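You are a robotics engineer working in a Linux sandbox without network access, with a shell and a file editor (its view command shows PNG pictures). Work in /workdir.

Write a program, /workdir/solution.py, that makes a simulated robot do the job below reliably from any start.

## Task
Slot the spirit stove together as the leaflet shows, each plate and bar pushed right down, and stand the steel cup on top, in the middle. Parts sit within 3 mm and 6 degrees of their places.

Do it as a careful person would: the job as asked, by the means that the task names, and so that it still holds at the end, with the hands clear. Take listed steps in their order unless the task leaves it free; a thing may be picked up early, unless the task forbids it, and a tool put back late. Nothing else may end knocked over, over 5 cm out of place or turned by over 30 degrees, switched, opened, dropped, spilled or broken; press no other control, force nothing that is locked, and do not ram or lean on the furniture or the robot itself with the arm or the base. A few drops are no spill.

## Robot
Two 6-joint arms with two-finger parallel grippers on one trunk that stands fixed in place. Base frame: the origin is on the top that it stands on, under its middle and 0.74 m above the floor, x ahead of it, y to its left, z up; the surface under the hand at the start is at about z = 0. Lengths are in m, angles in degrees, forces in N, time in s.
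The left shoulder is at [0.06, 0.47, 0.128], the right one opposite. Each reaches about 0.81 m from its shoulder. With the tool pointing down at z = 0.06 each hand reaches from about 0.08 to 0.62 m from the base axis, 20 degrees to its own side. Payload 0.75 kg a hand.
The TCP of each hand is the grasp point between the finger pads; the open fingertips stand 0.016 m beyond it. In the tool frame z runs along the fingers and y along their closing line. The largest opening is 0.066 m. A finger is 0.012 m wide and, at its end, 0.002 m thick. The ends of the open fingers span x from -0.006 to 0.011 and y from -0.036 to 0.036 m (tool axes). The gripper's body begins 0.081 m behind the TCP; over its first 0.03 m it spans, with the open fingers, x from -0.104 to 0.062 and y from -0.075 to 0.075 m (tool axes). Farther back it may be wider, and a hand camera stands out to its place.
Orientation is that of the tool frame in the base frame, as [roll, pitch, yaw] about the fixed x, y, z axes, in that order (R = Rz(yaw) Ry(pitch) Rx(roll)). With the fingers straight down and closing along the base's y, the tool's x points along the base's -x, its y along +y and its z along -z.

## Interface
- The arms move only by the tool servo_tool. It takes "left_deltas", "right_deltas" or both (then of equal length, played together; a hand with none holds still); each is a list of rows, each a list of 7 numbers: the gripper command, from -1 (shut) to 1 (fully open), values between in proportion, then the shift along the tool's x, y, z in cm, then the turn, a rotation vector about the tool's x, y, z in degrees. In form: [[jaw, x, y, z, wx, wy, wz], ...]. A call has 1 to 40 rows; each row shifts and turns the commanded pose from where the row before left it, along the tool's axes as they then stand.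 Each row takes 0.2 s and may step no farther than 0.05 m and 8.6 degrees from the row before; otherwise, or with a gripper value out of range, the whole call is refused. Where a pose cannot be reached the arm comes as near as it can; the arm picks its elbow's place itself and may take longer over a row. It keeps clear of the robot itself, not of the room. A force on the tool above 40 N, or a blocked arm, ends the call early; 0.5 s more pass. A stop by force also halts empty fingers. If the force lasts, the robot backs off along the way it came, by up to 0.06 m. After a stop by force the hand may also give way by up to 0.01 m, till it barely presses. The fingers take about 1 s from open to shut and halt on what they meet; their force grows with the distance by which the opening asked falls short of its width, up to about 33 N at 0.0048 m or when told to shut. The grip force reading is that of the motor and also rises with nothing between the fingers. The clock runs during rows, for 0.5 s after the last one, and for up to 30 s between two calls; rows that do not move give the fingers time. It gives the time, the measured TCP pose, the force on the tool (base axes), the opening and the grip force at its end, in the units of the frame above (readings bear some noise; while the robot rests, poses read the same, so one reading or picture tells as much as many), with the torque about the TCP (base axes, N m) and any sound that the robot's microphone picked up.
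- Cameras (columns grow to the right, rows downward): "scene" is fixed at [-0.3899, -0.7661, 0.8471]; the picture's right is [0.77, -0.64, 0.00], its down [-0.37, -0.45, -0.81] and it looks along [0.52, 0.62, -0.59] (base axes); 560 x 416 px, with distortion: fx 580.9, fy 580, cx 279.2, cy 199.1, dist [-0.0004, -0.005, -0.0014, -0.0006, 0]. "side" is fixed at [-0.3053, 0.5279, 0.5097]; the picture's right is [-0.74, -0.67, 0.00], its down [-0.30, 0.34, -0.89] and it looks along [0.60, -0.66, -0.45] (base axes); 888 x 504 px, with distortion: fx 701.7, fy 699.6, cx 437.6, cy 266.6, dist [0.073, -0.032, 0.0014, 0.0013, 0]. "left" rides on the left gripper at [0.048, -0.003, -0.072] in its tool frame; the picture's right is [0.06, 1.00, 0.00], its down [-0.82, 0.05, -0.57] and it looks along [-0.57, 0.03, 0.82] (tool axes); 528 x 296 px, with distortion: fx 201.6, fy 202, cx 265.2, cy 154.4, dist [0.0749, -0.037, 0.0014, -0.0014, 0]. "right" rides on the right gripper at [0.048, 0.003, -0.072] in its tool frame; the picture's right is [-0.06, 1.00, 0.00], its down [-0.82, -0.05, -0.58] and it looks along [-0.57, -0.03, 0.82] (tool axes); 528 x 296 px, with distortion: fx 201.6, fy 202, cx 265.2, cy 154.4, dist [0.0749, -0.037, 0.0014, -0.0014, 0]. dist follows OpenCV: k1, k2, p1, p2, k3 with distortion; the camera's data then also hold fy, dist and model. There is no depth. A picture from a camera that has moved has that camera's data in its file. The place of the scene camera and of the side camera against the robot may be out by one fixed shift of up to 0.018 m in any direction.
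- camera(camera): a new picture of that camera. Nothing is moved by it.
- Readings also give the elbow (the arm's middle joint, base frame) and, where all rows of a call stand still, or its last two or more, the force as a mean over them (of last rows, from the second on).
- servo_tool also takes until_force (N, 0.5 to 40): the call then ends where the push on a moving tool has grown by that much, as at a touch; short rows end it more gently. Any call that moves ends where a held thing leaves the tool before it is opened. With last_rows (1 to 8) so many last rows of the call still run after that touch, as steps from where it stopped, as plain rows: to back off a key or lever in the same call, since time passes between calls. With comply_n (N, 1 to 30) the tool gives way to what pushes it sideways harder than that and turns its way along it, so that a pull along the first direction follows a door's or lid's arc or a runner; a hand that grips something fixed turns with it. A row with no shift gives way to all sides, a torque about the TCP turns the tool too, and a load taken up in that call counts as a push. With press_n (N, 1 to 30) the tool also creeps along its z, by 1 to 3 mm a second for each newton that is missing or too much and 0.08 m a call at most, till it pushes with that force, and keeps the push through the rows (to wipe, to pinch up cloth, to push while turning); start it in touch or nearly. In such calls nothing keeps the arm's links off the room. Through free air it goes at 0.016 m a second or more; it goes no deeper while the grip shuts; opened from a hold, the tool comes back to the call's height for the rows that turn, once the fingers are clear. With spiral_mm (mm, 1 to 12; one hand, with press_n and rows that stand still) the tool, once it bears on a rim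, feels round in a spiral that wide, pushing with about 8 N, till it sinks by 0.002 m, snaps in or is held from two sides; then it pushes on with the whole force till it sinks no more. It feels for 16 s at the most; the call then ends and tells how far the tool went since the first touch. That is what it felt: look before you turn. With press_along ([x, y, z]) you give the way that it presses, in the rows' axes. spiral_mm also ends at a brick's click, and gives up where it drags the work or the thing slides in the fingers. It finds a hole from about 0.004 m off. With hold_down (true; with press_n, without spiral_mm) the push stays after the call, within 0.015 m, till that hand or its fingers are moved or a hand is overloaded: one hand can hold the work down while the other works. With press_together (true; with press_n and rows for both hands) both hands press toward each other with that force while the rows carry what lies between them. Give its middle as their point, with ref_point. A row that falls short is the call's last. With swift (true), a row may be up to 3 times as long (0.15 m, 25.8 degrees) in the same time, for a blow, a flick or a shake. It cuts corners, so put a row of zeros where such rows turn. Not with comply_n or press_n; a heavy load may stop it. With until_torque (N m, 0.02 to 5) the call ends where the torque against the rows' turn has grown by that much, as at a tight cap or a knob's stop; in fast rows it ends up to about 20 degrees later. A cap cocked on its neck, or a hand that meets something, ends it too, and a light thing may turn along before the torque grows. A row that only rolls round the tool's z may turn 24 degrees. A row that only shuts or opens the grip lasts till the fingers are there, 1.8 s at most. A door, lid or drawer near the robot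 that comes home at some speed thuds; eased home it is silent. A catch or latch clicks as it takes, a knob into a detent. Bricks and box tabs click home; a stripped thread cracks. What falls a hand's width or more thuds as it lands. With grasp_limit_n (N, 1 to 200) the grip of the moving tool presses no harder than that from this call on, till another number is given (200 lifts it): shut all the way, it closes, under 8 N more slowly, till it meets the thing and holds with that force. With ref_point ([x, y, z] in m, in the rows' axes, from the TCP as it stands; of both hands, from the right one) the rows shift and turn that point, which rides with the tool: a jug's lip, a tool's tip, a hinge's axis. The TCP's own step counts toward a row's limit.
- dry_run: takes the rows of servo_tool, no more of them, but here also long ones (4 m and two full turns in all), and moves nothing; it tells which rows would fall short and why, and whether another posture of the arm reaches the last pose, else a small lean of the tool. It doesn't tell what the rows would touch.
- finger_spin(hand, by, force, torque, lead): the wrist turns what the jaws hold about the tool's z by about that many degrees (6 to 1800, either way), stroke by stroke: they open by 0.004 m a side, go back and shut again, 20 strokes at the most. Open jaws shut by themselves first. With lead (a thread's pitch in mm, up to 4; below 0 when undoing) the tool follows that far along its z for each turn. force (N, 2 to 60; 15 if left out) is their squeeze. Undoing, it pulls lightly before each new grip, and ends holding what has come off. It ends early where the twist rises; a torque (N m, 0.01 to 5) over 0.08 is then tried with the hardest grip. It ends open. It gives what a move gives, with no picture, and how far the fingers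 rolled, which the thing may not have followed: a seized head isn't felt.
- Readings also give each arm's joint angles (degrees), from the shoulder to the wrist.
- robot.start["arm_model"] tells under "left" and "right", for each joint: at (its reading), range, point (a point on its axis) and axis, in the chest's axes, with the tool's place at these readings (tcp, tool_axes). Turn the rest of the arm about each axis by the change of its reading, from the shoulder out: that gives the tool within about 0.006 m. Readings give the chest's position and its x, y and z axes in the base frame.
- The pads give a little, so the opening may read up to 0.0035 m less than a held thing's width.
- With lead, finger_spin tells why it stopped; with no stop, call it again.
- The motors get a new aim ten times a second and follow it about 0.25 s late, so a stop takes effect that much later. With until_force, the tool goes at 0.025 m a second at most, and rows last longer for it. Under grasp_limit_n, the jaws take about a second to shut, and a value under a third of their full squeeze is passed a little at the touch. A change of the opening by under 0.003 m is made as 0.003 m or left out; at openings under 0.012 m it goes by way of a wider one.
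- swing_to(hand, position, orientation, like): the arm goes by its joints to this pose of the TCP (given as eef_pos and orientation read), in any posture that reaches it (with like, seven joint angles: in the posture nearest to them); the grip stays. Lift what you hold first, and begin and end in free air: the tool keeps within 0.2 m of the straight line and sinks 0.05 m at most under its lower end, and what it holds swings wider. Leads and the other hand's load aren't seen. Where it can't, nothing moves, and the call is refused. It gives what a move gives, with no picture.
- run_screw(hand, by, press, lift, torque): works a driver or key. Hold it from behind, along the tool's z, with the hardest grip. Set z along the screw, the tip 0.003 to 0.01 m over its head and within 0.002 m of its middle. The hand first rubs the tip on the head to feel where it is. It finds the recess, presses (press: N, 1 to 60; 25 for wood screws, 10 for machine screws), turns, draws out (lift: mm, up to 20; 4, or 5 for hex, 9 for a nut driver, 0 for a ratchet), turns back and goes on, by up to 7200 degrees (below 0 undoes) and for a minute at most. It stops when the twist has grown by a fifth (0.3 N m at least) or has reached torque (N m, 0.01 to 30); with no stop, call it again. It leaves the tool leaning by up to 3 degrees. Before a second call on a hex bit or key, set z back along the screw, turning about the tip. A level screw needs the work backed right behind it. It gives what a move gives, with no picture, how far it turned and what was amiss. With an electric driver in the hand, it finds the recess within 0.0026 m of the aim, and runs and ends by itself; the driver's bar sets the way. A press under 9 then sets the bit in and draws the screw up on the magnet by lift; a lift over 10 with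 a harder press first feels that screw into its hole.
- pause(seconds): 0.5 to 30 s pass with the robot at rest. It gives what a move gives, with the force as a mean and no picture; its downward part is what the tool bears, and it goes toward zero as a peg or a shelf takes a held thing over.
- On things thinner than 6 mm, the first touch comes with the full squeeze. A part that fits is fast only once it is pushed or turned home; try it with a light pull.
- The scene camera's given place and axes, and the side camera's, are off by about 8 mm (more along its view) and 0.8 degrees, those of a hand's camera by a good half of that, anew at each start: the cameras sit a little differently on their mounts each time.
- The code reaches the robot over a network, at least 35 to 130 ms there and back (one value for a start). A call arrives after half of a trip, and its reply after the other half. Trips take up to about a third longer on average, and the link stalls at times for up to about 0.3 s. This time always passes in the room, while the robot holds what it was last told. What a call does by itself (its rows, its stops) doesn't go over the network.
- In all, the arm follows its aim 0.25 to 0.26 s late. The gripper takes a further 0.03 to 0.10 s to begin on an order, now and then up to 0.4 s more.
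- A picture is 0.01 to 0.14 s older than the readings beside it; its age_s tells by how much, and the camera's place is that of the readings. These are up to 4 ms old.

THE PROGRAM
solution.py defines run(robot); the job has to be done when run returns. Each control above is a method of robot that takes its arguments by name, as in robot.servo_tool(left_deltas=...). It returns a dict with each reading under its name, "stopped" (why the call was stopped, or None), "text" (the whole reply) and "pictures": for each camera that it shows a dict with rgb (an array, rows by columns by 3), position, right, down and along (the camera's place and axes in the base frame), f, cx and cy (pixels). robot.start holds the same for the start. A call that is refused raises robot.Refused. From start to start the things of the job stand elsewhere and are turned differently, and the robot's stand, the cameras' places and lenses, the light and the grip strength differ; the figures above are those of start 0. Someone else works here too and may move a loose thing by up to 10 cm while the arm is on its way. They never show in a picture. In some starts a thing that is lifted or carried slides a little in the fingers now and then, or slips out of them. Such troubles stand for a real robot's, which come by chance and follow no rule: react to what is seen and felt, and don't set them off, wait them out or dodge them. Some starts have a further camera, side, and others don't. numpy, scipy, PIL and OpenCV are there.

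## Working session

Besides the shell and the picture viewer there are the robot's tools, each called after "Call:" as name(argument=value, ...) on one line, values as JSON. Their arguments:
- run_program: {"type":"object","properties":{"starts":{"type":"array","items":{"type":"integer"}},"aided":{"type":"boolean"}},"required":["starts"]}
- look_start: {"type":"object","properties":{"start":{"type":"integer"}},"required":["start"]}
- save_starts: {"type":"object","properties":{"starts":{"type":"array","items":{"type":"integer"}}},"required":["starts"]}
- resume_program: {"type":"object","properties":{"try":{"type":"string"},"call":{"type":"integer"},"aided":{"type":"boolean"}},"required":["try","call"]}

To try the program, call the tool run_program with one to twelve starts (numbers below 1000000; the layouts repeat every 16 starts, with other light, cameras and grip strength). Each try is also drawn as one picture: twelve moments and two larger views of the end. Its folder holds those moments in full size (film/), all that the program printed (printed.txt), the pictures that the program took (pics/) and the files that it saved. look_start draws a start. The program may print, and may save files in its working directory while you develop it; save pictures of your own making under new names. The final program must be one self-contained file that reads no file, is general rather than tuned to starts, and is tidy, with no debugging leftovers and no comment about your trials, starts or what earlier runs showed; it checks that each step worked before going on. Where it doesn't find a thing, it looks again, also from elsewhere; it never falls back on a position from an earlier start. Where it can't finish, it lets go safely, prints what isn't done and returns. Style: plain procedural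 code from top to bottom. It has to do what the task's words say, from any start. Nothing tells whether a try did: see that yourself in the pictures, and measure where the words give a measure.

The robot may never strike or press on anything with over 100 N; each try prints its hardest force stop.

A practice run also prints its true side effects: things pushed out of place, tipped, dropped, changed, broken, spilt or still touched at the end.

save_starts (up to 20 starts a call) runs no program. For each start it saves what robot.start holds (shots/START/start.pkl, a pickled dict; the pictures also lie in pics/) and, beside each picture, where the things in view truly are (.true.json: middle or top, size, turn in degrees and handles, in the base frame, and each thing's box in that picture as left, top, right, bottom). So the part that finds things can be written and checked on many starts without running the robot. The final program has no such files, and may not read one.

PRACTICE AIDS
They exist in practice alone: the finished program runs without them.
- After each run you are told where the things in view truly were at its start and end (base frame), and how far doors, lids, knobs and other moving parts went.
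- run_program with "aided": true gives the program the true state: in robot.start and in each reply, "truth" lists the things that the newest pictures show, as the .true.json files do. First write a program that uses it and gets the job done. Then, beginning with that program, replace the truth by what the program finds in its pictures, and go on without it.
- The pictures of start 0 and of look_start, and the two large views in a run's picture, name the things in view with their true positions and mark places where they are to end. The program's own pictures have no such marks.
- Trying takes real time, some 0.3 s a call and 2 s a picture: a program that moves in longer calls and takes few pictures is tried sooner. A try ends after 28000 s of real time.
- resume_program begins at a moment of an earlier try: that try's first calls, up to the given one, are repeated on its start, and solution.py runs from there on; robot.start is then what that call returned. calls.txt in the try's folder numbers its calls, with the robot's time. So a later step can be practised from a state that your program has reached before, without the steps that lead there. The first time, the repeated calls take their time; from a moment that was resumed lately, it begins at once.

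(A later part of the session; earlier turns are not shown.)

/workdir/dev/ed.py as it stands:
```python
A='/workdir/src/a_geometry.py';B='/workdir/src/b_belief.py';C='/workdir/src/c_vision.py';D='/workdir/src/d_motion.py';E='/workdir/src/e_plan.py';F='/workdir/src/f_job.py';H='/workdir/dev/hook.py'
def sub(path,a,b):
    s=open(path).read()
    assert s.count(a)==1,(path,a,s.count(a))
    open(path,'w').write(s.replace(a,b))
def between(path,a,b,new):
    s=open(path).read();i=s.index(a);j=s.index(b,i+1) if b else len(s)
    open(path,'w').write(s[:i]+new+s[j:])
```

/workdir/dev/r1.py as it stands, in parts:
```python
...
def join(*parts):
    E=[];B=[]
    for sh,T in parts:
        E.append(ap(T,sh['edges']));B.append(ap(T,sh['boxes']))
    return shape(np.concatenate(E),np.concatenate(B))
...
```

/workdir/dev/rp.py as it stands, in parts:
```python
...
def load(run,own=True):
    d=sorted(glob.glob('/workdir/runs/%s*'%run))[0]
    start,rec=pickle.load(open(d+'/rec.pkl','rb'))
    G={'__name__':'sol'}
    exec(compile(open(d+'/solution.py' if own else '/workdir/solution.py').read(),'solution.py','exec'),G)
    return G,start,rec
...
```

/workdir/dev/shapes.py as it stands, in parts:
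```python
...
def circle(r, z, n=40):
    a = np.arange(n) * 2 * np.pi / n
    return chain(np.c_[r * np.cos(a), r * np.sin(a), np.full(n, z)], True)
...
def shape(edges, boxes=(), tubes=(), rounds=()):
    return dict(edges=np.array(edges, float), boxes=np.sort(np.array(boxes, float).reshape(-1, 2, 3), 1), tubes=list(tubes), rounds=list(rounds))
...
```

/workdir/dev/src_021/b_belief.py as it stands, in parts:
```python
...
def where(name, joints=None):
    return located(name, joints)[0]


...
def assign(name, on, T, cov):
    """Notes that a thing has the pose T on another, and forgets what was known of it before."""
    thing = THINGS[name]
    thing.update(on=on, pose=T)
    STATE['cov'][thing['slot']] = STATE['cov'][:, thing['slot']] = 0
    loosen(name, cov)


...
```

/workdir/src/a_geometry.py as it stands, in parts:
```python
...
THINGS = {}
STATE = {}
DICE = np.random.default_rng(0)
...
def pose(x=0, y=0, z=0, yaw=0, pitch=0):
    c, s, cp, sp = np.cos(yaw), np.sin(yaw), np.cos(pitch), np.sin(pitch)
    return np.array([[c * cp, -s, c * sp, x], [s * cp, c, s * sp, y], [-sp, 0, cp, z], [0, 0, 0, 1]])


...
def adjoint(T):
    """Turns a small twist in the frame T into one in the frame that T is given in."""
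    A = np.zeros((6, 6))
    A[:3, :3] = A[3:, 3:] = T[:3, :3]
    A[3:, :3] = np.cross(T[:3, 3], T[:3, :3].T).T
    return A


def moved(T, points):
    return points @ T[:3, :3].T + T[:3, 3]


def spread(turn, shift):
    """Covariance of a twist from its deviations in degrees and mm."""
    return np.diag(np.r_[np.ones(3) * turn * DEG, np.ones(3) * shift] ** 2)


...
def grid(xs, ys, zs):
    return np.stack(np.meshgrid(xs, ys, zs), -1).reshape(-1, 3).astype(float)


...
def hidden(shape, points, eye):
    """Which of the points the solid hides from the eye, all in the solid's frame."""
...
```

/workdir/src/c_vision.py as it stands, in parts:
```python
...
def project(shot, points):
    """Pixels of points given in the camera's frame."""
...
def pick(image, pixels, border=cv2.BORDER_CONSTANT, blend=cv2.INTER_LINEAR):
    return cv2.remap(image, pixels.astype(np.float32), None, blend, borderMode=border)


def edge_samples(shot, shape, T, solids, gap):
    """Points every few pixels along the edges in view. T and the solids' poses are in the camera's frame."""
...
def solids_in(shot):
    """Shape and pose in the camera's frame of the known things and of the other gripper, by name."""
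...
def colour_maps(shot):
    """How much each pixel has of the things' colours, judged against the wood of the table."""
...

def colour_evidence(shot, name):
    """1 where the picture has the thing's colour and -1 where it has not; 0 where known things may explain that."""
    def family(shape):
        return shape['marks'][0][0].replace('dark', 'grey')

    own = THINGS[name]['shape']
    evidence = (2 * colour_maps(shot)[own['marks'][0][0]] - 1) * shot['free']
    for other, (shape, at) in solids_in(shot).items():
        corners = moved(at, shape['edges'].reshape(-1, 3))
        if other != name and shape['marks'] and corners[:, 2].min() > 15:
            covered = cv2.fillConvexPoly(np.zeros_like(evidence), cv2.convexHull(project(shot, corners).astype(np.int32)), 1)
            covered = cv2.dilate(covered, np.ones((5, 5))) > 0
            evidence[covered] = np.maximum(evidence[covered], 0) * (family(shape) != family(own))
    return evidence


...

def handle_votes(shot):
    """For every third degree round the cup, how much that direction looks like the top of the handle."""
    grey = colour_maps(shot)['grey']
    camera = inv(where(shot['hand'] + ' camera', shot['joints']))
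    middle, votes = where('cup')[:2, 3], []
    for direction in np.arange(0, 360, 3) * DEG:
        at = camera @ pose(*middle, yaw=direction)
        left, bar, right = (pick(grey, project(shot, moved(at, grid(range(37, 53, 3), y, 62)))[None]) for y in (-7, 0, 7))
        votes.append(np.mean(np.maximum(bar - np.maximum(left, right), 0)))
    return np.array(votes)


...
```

```bash
cd /workdir; export OMP_NUM_THREADS=1 OPENBLAS_NUM_THREADS=1; ls dev/eps | wc -l; cat > dev/epl.py <<'E'
# loads a saved search episode into the CURRENT source
import sys,pickle,glob,copy,numpy as np,cv2,time
sys.path.insert(0,'/workdir/dev')
def source():
    G={'__name__':'s'};exec(compile(''.join(open(f).read() for f in sorted(glob.glob('/workdir/src/[a-f]_*.py'))),'src','exec'),G);return G
def episode(G,path):
    e=pickle.load(open(path,'rb'));shapes=G['make_shapes']()
    for k in('ARMS','THINGS','STATE'): G[k].clear();G[k].update(copy.deepcopy(e[k]))
    for n in shapes: G['THINGS'][n]['shape']=shapes[n]
    for s in e['shots']:
        s['image']=cv2.GaussianBlur(s['rgb'].astype(np.float32),(0,0),0.5);s['free']=G['free_view'](s)
    return e
def draw(G,shot,name,scale=1):
    im=cv2.resize(shot['rgb'],None,fx=scale,fy=scale,interpolation=cv2.INTER_CUBIC)
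    sol=G['solids_in'](shot);p=G['edge_samples'](shot,*sol[name],sol.values(),2)[1]
    for x,y in (p+.5)*scale: cv2.circle(im,(int(x),int(y)),0,(255,0,255),-1)
    return im
def save(rows,path='/workdir/v/a.png'):
    w=max(sum(i.shape[1] for i in r) for r in rows)
    rows=[np.concatenate(r,1) for r in rows]
    cv2.imwrite(path,np.concatenate([np.pad(r,((0,0),(0,w-r.shape[1]),(0,0))) for r in rows])[...,::-1])
E
cat > /tmp/v1.py <<'E'
from epl import *
G=source();rows=[]
for k in sys.argv[1:]:
    e=episode(G,'/workdir/dev/eps/%s.pkl'%k)
    rows.append([s['rgb'] for s in e['shots'][:4]])
save(rows)
E
PYTHONPATH=dev python3 /tmp/v1.py 023_101_072 023_100_145 023_104_101 023_103_075 023_100_071
```

```text
29Traceback (most recent call last):
  File "/tmp/v1.py", line 1, in <module>
    from epl import *
  File "/workdir/dev/epl.py", line 2, in <module>
    import sys,pickle,glob,copy,numpy as np,cv2,time
ModuleNotFoundError: No module named 'cv2'
```

View /workdir/v/a.png

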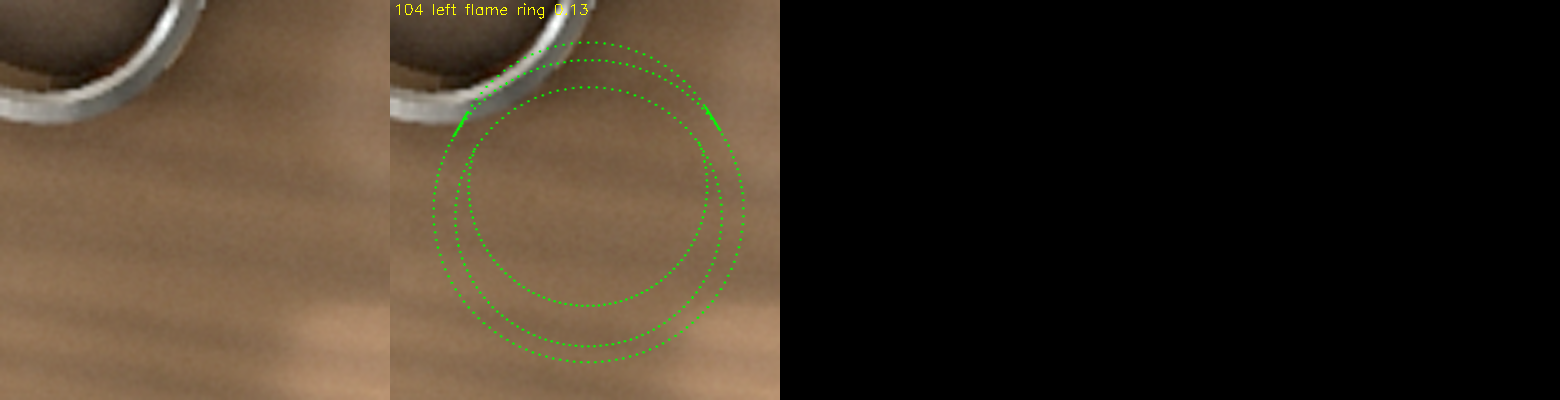

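```bash
cd /workdir; echo 'export OMP_NUM_THREADS=1 OPENBLAS_NUM_THREADS=1 PYTHONPATH=/workdir/dev:$PYTHONPATH; cd /workdir' > dev/env.sh; . dev/env.sh; python3 /tmp/v1.py 023_101_072 023_100_145 023_104_101 023_103_075 023_100_071
```

```text
(no output)
```

View /workdir/v/a.png

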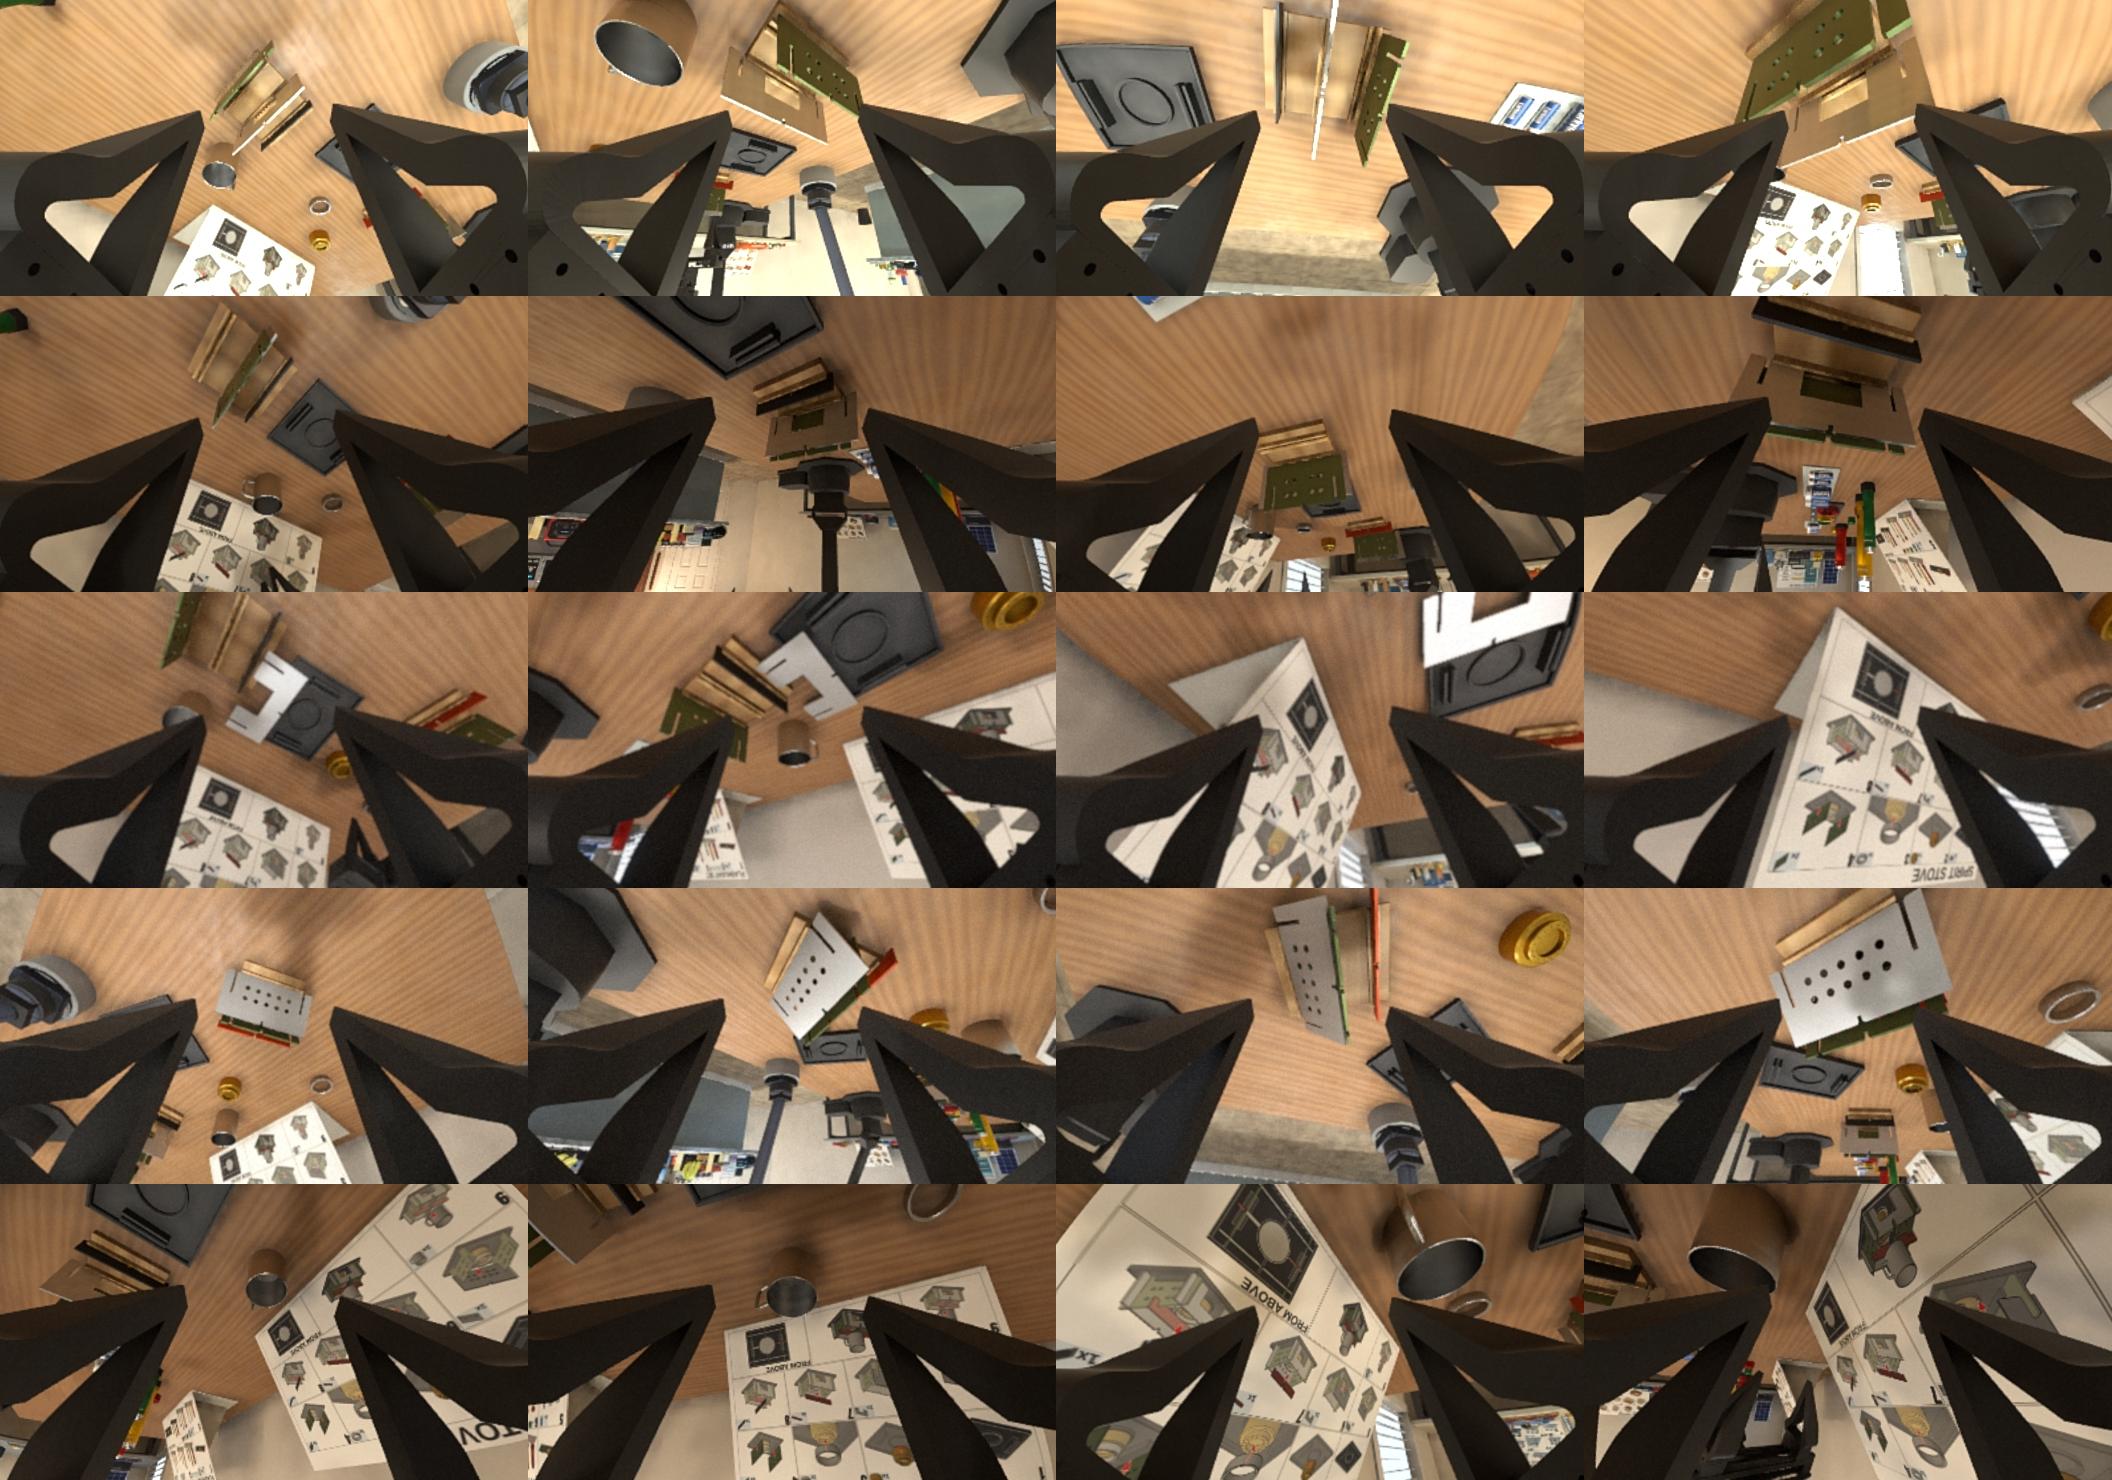

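```bash
. /workdir/dev/env.sh; cp -r src dev/src_024; cat > /tmp/e.py <<'E'
from ed import *
between(C,'def colour_evidence(','def handle_votes(','''def unexplained(shot, name):
    """What a picture holds beyond the known things, in three layers: for or against this thing's colour,
    and the strength of edges times the cosine and sine of twice their direction."""
    colour = THINGS[name]['shape']['marks'][0][0]
    dx, dy = (cv2.Sobel(shot['image'], cv2.CV_32F, *axis, scale=0.25) for axis in ((1, 0), (0, 1)))
    layers = np.dstack([(dy * dy - dx * dx).sum(2), -2 * (dx * dy).sum(2)])
    layers /= ((dx * dx + dy * dy).sum(2) + 2 * (shot['image'].mean(2) + 4))[..., None]
    hue = colour_maps(shot)[colour] * 2 - 1 if colour != 'grey' else colour_maps(shot)[colour] * 0.7 - 0.1
    solids = {other: solid for other, solid in solids_in(shot).items() if other != name and solid[0]['marks'] is not None}
    for shape, at in solids.values():
        corners = moved(at, shape['edges'].reshape(-1, 3))
        if len(corners) and corners[:, 2].min() > 15:
            covered = cv2.fillConvexPoly(np.zeros_like(hue), cv2.convexHull(project(shot, corners).astype(np.int32)), 1)
            covered = cv2.dilate(covered, np.ones((5, 5))) > 0
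            alike = any(mark[0].replace('dark', 'grey') == colour.replace('dark', 'grey') for mark in shape['marks'])
            hue[covered] = np.maximum(hue[covered], 0 if shape['marks'] else -0.5) * (not alike)
            _, pixels, normal, _, _ = edge_samples(shot, shape, at, solids.values(), 2)
            for (x, y), (a, b) in zip(pixels.round().astype(int), normal):
                patch, way = layers[y - 2:y + 3, x - 2:x + 3], np.array([b * b - a * a, -2 * a * b])
                patch -= np.maximum(patch @ way, 0)[..., None] * way
    beyond = moved(inv(where(shot['hand'] + ' camera', shot['joints'])), grid(range(0, 500, 4), range(-600, 800, 4), 0) + (STATE['extent'][0] + 70, 0, 0))
    near = shot['free'].copy()
    if (beyond[:, 2] > 15).any():
        cv2.fillConvexPoly(near, cv2.convexHull(project(shot, beyond[beyond[:, 2] > 15]).astype(np.int32)), 0)
    return np.dstack([hue, layers]) * near[..., None]


def search(shots, name, near):
    """Looks for a part that may lie anyhow near a point: climbs from many poses to where the pictures hold
    most of its colour and its edges. Notes the best pose, and gives its score."""
    shape = THINGS[name]['shape']
    centre = shape['size'] * (0, 0, 0.5)
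    body = DICE.uniform(shape['size'] * (-1, -1, 0), shape['size'], (4000, 3))
    body = body[hidden(shape, body, body + 0.01)][:60] - centre
    run = shape['edges'][:, 1] - shape['edges'][:, 0]
    along = np.linspace(0, norm(run, axis=1).sum(), 140, endpoint=False)
    k = np.searchsorted(np.cumsum(norm(run, axis=1)), along)
    way = run[k] / norm(run[k], axis=1)[:, None]
    rim = shape['edges'][k, 1] - way * (np.cumsum(norm(run, axis=1))[k] - along)[:, None] - centre
    points = np.r_[body, rim, rim + way].astype(np.float32)
    views = [(shot, inv(where(shot['hand'] + ' camera', shot['joints'])), unexplained(shot, name)) for shot in shots]

    def scores(turns, places, blur):
        cloud = points @ turns.transpose(0, 2, 1).astype(np.float32)
        places[:, 2] = np.maximum(places[:, 2], -cloud[..., 2].min(1))
        cloud += places[:, None]
        total = -cloud[..., 2].min(1) / 600 - norm(places[:, :2] - near[:2], axis=1) / 2000
        for shot, back, layers in views:
            pixels = project(shot, moved(back.astype(np.float32), cloud))
            found = pick(cv2.GaussianBlur(layers, (0, 0), blur), pixels[:, :-len(rim)])
            a, b = np.moveaxis(pixels[:, -len(rim):] - pixels[:, len(body):-len(rim)], 2, 0)
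            match = (found[:, len(body):, 1] * (a * a - b * b) + found[:, len(body):, 2] * 2 * a * b) / (a * a + b * b + 0.05)
            total += (W * found[:, :len(body), 0].mean(1) + match.mean(1) * np.hypot(1, blur / 1.2)) / len(views)
        return total

    count = 12000
    angles = np.c_[DICE.choice((0, 1, 2, 3), count) * 90 + DICE.normal(0, 25, count) * (DICE.random(count) < 0.6),
                   DICE.normal(0, 20, count) * DICE.random(count) ** 2, DICE.uniform(0, 360, count)]
    turns = Rotation.from_euler('xyz', angles, degrees=True).as_matrix()
    places = np.c_[DICE.normal(near[:2], 55, (count, 2)), DICE.uniform(0, 60, count)]
    kept = 200
    for step in 0.89 ** np.arange(28):
        score = scores(turns, places, 1 + 5 * step)
        best = np.arange(count) if step == 1 else score.reshape(-1, 12).argmax(1) + np.arange(0, len(score), 12)
        best = best[np.argsort(-score[best])][:int(30 + 250 * step)]
        leap = DICE.normal(size=(len(best), 12, 6)) * step * (np.arange(12) > 1)[:, None] * DICE.random((len(best), 12, 1))
        turns = Rotation.from_rotvec(leap[..., :3].reshape(-1, 3) * 0.5).as_matrix() @ np.repeat(turns[best], 12, 0)
        turns[1::12] *= (1, -1, -1)
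        places = (places[best, None] + leap[..., 3:] * 22).reshape(-1, 3)
    T = pose(*places[0])
    T[:3, :3] = turns[0]
    middle = adjoint(pose(*centre))
    assign(name, None, T @ pose(*-centre), middle @ spread(3, 2.5) @ middle.T)
    return score.max()


W = 0.5


''')
E
python3 /tmp/e.py; cat > dev/srch.py <<'E'
# scores the search on saved episodes
from epl import *
G=source();np.set_printoptions(precision=1,suppress=True)
args=[a for a in sys.argv[1:] if '=' not in a]
for a in sys.argv[1:]:
    if '=' in a: G[a.split('=')[0]]=eval(a.split('=')[1])
ok=0;n=0;rows=[]
for f in sorted(sum([glob.glob('/workdir/dev/eps/*%s*.pkl'%a) for a in args or ['']],[])):
    e=episode(G,f);name=e['name'];t=e['truth'];line=''
    if f.endswith(('100_090.pkl','100_109.pkl')): continue
    G['STATE']['extent'][0]=max([445]+[G['where'](x)[0,3] for x in G['LOOSE'] if x!=name])
    c=np.array(t['centre'])*1000
    if name=='cup': c[:2]-=14*np.array([np.cos(np.radians(t['yaw'])),np.sin(np.radians(t['yaw']))])
    for k in G.get('KS',(2,4)):
        t0=time.time();s=G['search'](e['shots'][:k],name,e['near']);T=G['where'](name)
        tilt=np.degrees(np.arccos(T[2,2]));d=np.linalg.norm(G['middle_of'](name)-c);dt=tilt-t['tilt']
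        if name=='flame ring': dt=90-abs(90-tilt)-(90-abs(90-t['tilt']))
        dy=0 if G['is_round'](name) else (np.degrees(G['yaw_of'](T))-t['yaw']+90)%180-90
        good=d<13 and abs(dt)<10 and abs(dy)<8;ok+=good;n+=1
        line+=' | %.2f d%3.0f t%4.0f y%3.0f %s'%(s,d,dt,dy,'  ' if good else 'XX')
    print(f[-15:-4],name[:12].ljust(12),'%3d'%t['tilt'],line,'%.0fs'%(time.time()-t0),flush=True)
    rows.append([draw(G,s,name) for s in e['shots'][:3]]+[((G['unexplained'](e['shots'][1],name)*.5+.5).clip(0,1)*255).astype(np.uint8)])
print(ok,'of',n)
if len(rows)<6: save(rows)
E
(python3 dev/srch.py 023_10[0-3] 024_21 > /tmp/s1.txt 2>&1 &); python3 dev/srch.py 023_10[4-7] 024_2[23]; sleep 5; cat /tmp/s1.txt
```

```text
023_104_068 burner         0  | 1.14 d  7 t   6 y  0    | 1.14 d  6 t   2 y  0    4s
023_104_101 door plate    88  | 0.86 d  6 t  -0 y  0    | 0.51 d  7 t  -0 y -0    4s
023_104_120 door plate    88  | 0.83 d  6 t  -1 y -0    | 0.47 d  7 t  -2 y -0    4s
023_104_156 first side p  83  | 0.91 d  5 t   0 y  2    | 0.89 d  5 t   0 y  1    4s
023_104_187 long bar      92  | 0.92 d  4 t  -1 y  0    | 0.97 d  4 t   7 y  1    4s
023_105_075 door plate     5  | 0.39 d  8 t  -0 y  0    | 0.30 d  6 t   1 y  0    5s
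023_105_105 first side p   0  | 0.41 d 16 t  31 y -7 XX | 0.25 d 13 t  14 y -0 XX 4s
023_106_069 burner        20  | 1.01 d  6 t  -2 y  0    | 0.93 d  6 t  -1 y  0    4s
023_106_100 door plate   123  | 0.63 d  6 t  -1 y  1    | 0.68 d  5 t  -0 y  0    5s
023_106_132 second side    0  | 0.22 d 37 t  83 y 77 XX | 0.26 d 34 t 103 y 63 XX 4s
023_107_069 burner         0  | 1.07 d  4 t   3 y  0    | 1.07 d  4 t   2 y  0    4s
023_107_103 second side   23  | 0.58 d  2 t  -1 y -0    | 0.71 d  2 t  -1 y -1    5s
023_107_133 vent plate   100  | 0.83 d  3 t   1 y -0    | 0.95 d  3 t  -0 y  1    4s
/024_22_185 first side p 107  | 0.96 d  1 t  -1 y -1    | 0.95 d  1 t  -1 y -1    4s
/024_23_086 burner         0  | 1.15 d  2 t   2 y  0    | 0.97 d  2 t   1 y  0    4s
26 of 30
023_100_071 cup            0  | 0.77 d  3 t 179 y  0 XX | 0.71 d  3 t 179 y  0 XX 5s
023_100_145 second side    7  | 0.13 d  9 t 163 y  1 XX | 0.26 d  5 t  -1 y -0    4s
023_101_072 second side    0  | 0.22 d 19 t  41 y-16 XX | 0.20 d 29 t  32 y -4 XX 4s
023_101_102 vent plate    90  | 0.75 d  5 t  -2 y -0    | 0.74 d  5 t  -2 y  1    4s
023_102_069 burner         0  | 1.00 d  4 t   8 y  0    | 1.00 d  1 t   2 y  0    4s
023_102_102 second side   90  | 0.48 d  6 t   2 y  0    | 0.71 d  5 t   2 y -0    4s
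023_102_132 vent plate    90  | 0.84 d  5 t   1 y  0    | 0.94 d  2 t  -1 y -0    4s
023_103_075 vent plate    45  | 0.70 d  2 t   1 y -1    | 0.68 d  2 t   2 y -1    5s
023_103_094 vent plate    45  | 0.53 d  1 t  -2 y -0    | 0.67 d  2 t  -0 y  0    5s
023_103_124 second side   14  | 0.17 d  4 t   2 y -0    | 0.27 d  2 t   1 y  0    4s
/024_21_067 burner         0  | 0.93 d  5 t   5 y  0    | 0.98 d  4 t   2 y  0    4s
/024_21_207 first side p   3  | 0.47 d 15 t 151 y -7 XX | 0.29 d  4 t  -2 y -1    4s
18 of 24
```

```bash
. /workdir/dev/env.sh; python3 dev/srch.py 105_105 106_132 101_072 103_124 KS=[3]
```

```text
023_101_072 second side    0  | 0.03 d 21 t  36 y-10 XX 3s
023_103_124 second side   14  | 0.23 d  1 t   1 y -0    3s
023_105_105 first side p   0  | 0.26 d 28 t  45 y-13 XX 3s
023_106_132 second side    0  | 0.15 d  4 t   2 y  0    3s
2 of 4
```

View /workdir/v/a.png

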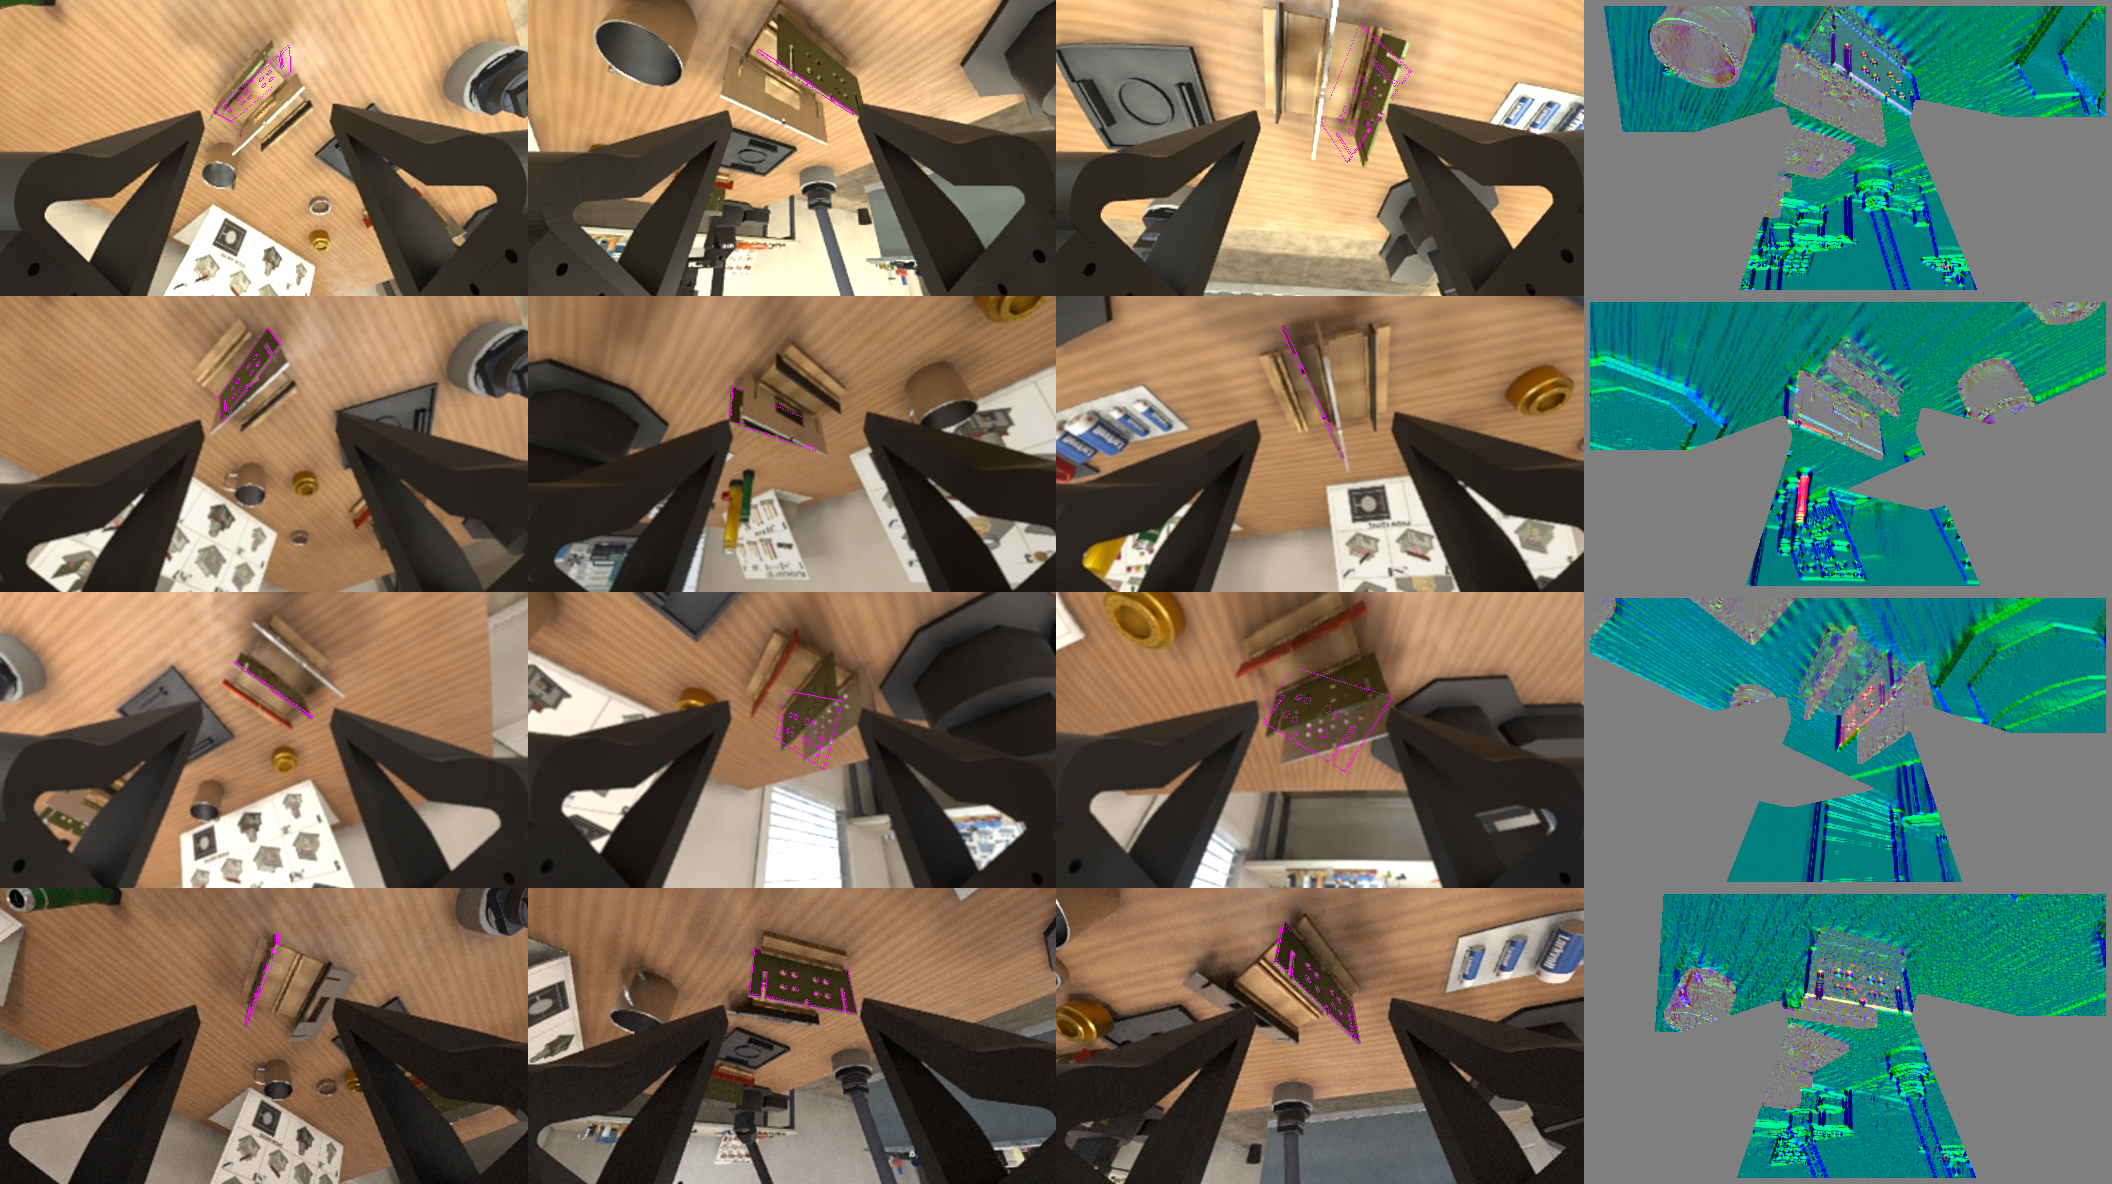

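```bash
. /workdir/dev/env.sh; cat > /tmp/v2.py <<'E'
from epl import *
G=source();np.set_printoptions(precision=2,suppress=True)
for k,i,pts in (('023_101_072',1,[(300,55),(270,20),(220,80),(150,150)]),('023_101_072',2,[(330,60),(235,60),(280,60)]),('023_106_132',1,[(275,70),(240,70),(280,48)]),('023_105_105',2,[(260,70),(225,50),(280,120)]),('023_103_124',0,[(245,75),(215,70)])):
    e=episode(G,'/workdir/dev/eps/%s.pkl'%k);s=e['shots'][i]
    light=np.log(cv2.GaussianBlur(s['image'],(0,0),1.5)+6)
    wood=G['table_view'](s,s['free'],0)>.99;wood&=(G['TABLE_X'][:,None]>60)&(G['TABLE_X'][:,None]<500)
    w=np.median(G['table_view'](s,light,0)[wood],axis=0);print(k,'wood',np.exp(w)-6)
    for x,y in pts:
        l=light[y,x]-w;print('   ',np.exp(light[y,x])-6,'green %.2f blue %.2f lum %.2f'%(l[1]-l[0],l[2]-l[0],l.mean()))
E
python3 /tmp/v2.py
```

```text
023_101_072 wood [194.62 155.41 107.05]
    [92.1  75.01 40.64] green 0.03 blue -0.17 lum -0.76
    [102.76  75.94  43.42] green -0.07 blue -0.22 lum -0.71
    [161.3  127.62  84.  ] green -0.01 blue -0.05 lum -0.20
    [58.7  53.89 44.86] green 0.14 blue 0.33 lum -0.97
023_101_072 wood [236.61 190.68 135.1 ]
    [83.95 70.59 31.08] green 0.05 blue -0.34 lum -1.09
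    [171.34 136.22  92.64] green -0.01 blue -0.04 lum -0.33
    [221.86 185.86 130.72] green 0.04 blue 0.03 lum -0.04
023_106_132 wood [121.75  91.32  68.94]
    [93.27 64.35 36.25] green -0.07 blue -0.32 lum -0.38
    [44.48 36.45 13.89] green 0.10 blue -0.40 lum -1.03
    [129.31  95.47  70.31] green -0.02 blue -0.04 lum 0.04
023_105_105 wood [165.57 122.02  84.94]
    [94.98 67.27 39.06] green -0.03 blue -0.17 lum -0.60
    [98.05 69.71 43.81] green -0.03 blue -0.10 lum -0.54
    [91.22 87.19 55.16] green 0.25 blue 0.17 lum -0.43
023_103_124 wood [173.11 130.92  90.02]
    [77.15 64.83 31.47] green 0.11 blue -0.17 lum -0.79
    [155.81 120.92  80.17] green 0.03 blue -0.01 lum -0.10
```

```bash
. /workdir/dev/env.sh; cat > /tmp/v2.py <<'E'
from epl import *
G=source();np.set_printoptions(precision=2,suppress=True,linewidth=160);S={}
for f in sorted(glob.glob('/workdir/dev/eps/*.pkl')):
    e=episode(G,f);G['STATE']['extent'][0]=500
    if e['name']!='cup' and 'side' in e['name'] and e['truth']['tilt']<30: skip=e['name']
    else: G['search'](e['shots'][:2],e['name'],e['near']);skip=None
    for s in e['shots']:
        light=np.log(cv2.GaussianBlur(s['image'],(0,0),.5)+6)
        wood=G['table_view'](s,s['free'],0)>.99;wood&=(G['TABLE_X'][:,None]>60)&(G['TABLE_X'][:,None]<500)
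        light=light-np.median(G['table_view'](s,light,0)[wood],axis=0)
        sol=G['solids_in'](s);sol.pop(skip,None)
        for n,(sh,T) in sol.items():
            if n in('pan','cup','flame ring','burner') or 'gripper' in n or np.linalg.norm(T[:3,3])>380: continue
            x,y,z=sh['size'];eye=np.linalg.inv(T)[:3,3]
            if 'rack' in n: p=G['grid'](np.linspace(-45,45,6),(-35,-25,-15,15,25,35),12.2)
            else:
                if abs(eye[1])<.3*np.linalg.norm(eye): continue
                p=G['grid'](np.linspace(-42,42,8),np.sign(eye[1])*1.7,(z-8,z-11) if z>30 else (16,20))
                p=p[abs(p[:,0])>5]
            p=G['moved'](T,p);ok=p[:,2]>20
            for sh2,T2 in sol.values(): b=np.linalg.inv(T2);ok&=~G['hidden'](sh2,G['moved'](b,p),b[:3,3])
            u=G['project'](s,p);ok&=G['pick'](s['free'],u[None])[0]>.99
            if ok.sum()<8: continue
            l=np.median(G['pick'](light,u[None])[0][ok],0);up=abs(G['where'](n)[2,2])>.7
            S.setdefault((n.replace('first ','').replace('second ',''),up),[]).append([l[1]-l[0],l[2]-l[0],l.mean()])
for k,v in sorted(S.items()):
    v=np.array(v);print(k,len(v),'green',np.percentile(v[:,0],(10,50,90)),'blue',np.percentile(v[:,1],(10,50,90)),'lum',np.percentile(v[:,2],(10,50,90)),'g-b/2',np.percentile(v[:,0]-v[:,1]/2,(10,50,90)))
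E
python3 /tmp/v2.py
```

```text
('door plate', np.False_) 13 green [0.18 0.28 0.31] blue [0.41 0.55 0.63] lum [0.21 0.64 0.84] g-b/2 [-0.02 -0.01  0.02]
('door plate', np.True_) 15 green [0.   0.04 0.23] blue [-0.1   0.    0.15] lum [-0.69 -0.37 -0.06] g-b/2 [-0.02  0.03  0.26]
('long bar', np.True_) 14 green [-0.92 -0.68  0.16] blue [-1.57 -1.09 -0.29] lum [-1.24 -1.04 -0.85] g-b/2 [-0.15 -0.11  0.29]
('rack', np.True_) 61 green [-0.01  0.03  0.16] blue [-0.23 -0.04  0.07] lum [-0.84 -0.08  0.18] g-b/2 [0.02 0.04 0.26]
('short bar', np.True_) 17 green [-0.04  0.01  0.05] blue [-0.22 -0.02  0.18] lum [-1.67 -1.41 -0.72] g-b/2 [-0.02  0.02  0.07]
('side plate', np.False_) 16 green [0.02 0.35 0.38] blue [0.02 0.23 0.27] lum [-0.25 -0.1   0.04] g-b/2 [0.   0.23 0.25]
('side plate', np.True_) 17 green [0.11 0.19 0.3 ] blue [-0.31 -0.04  0.35] lum [-0.86 -0.63 -0.19] g-b/2 [0.02 0.25 0.29]
('vent plate', np.False_) 12 green [0.21 0.26 0.28] blue [0.46 0.54 0.62] lum [0.26 0.4  0.7 ] g-b/2 [-0.04 -0.03 -0.01]
('vent plate', np.True_) 17 green [0.02 0.17 0.23] blue [0.09 0.36 0.52] lum [-0.35  0.04  0.47] g-b/2 [-0.04 -0.02  0.04]
```

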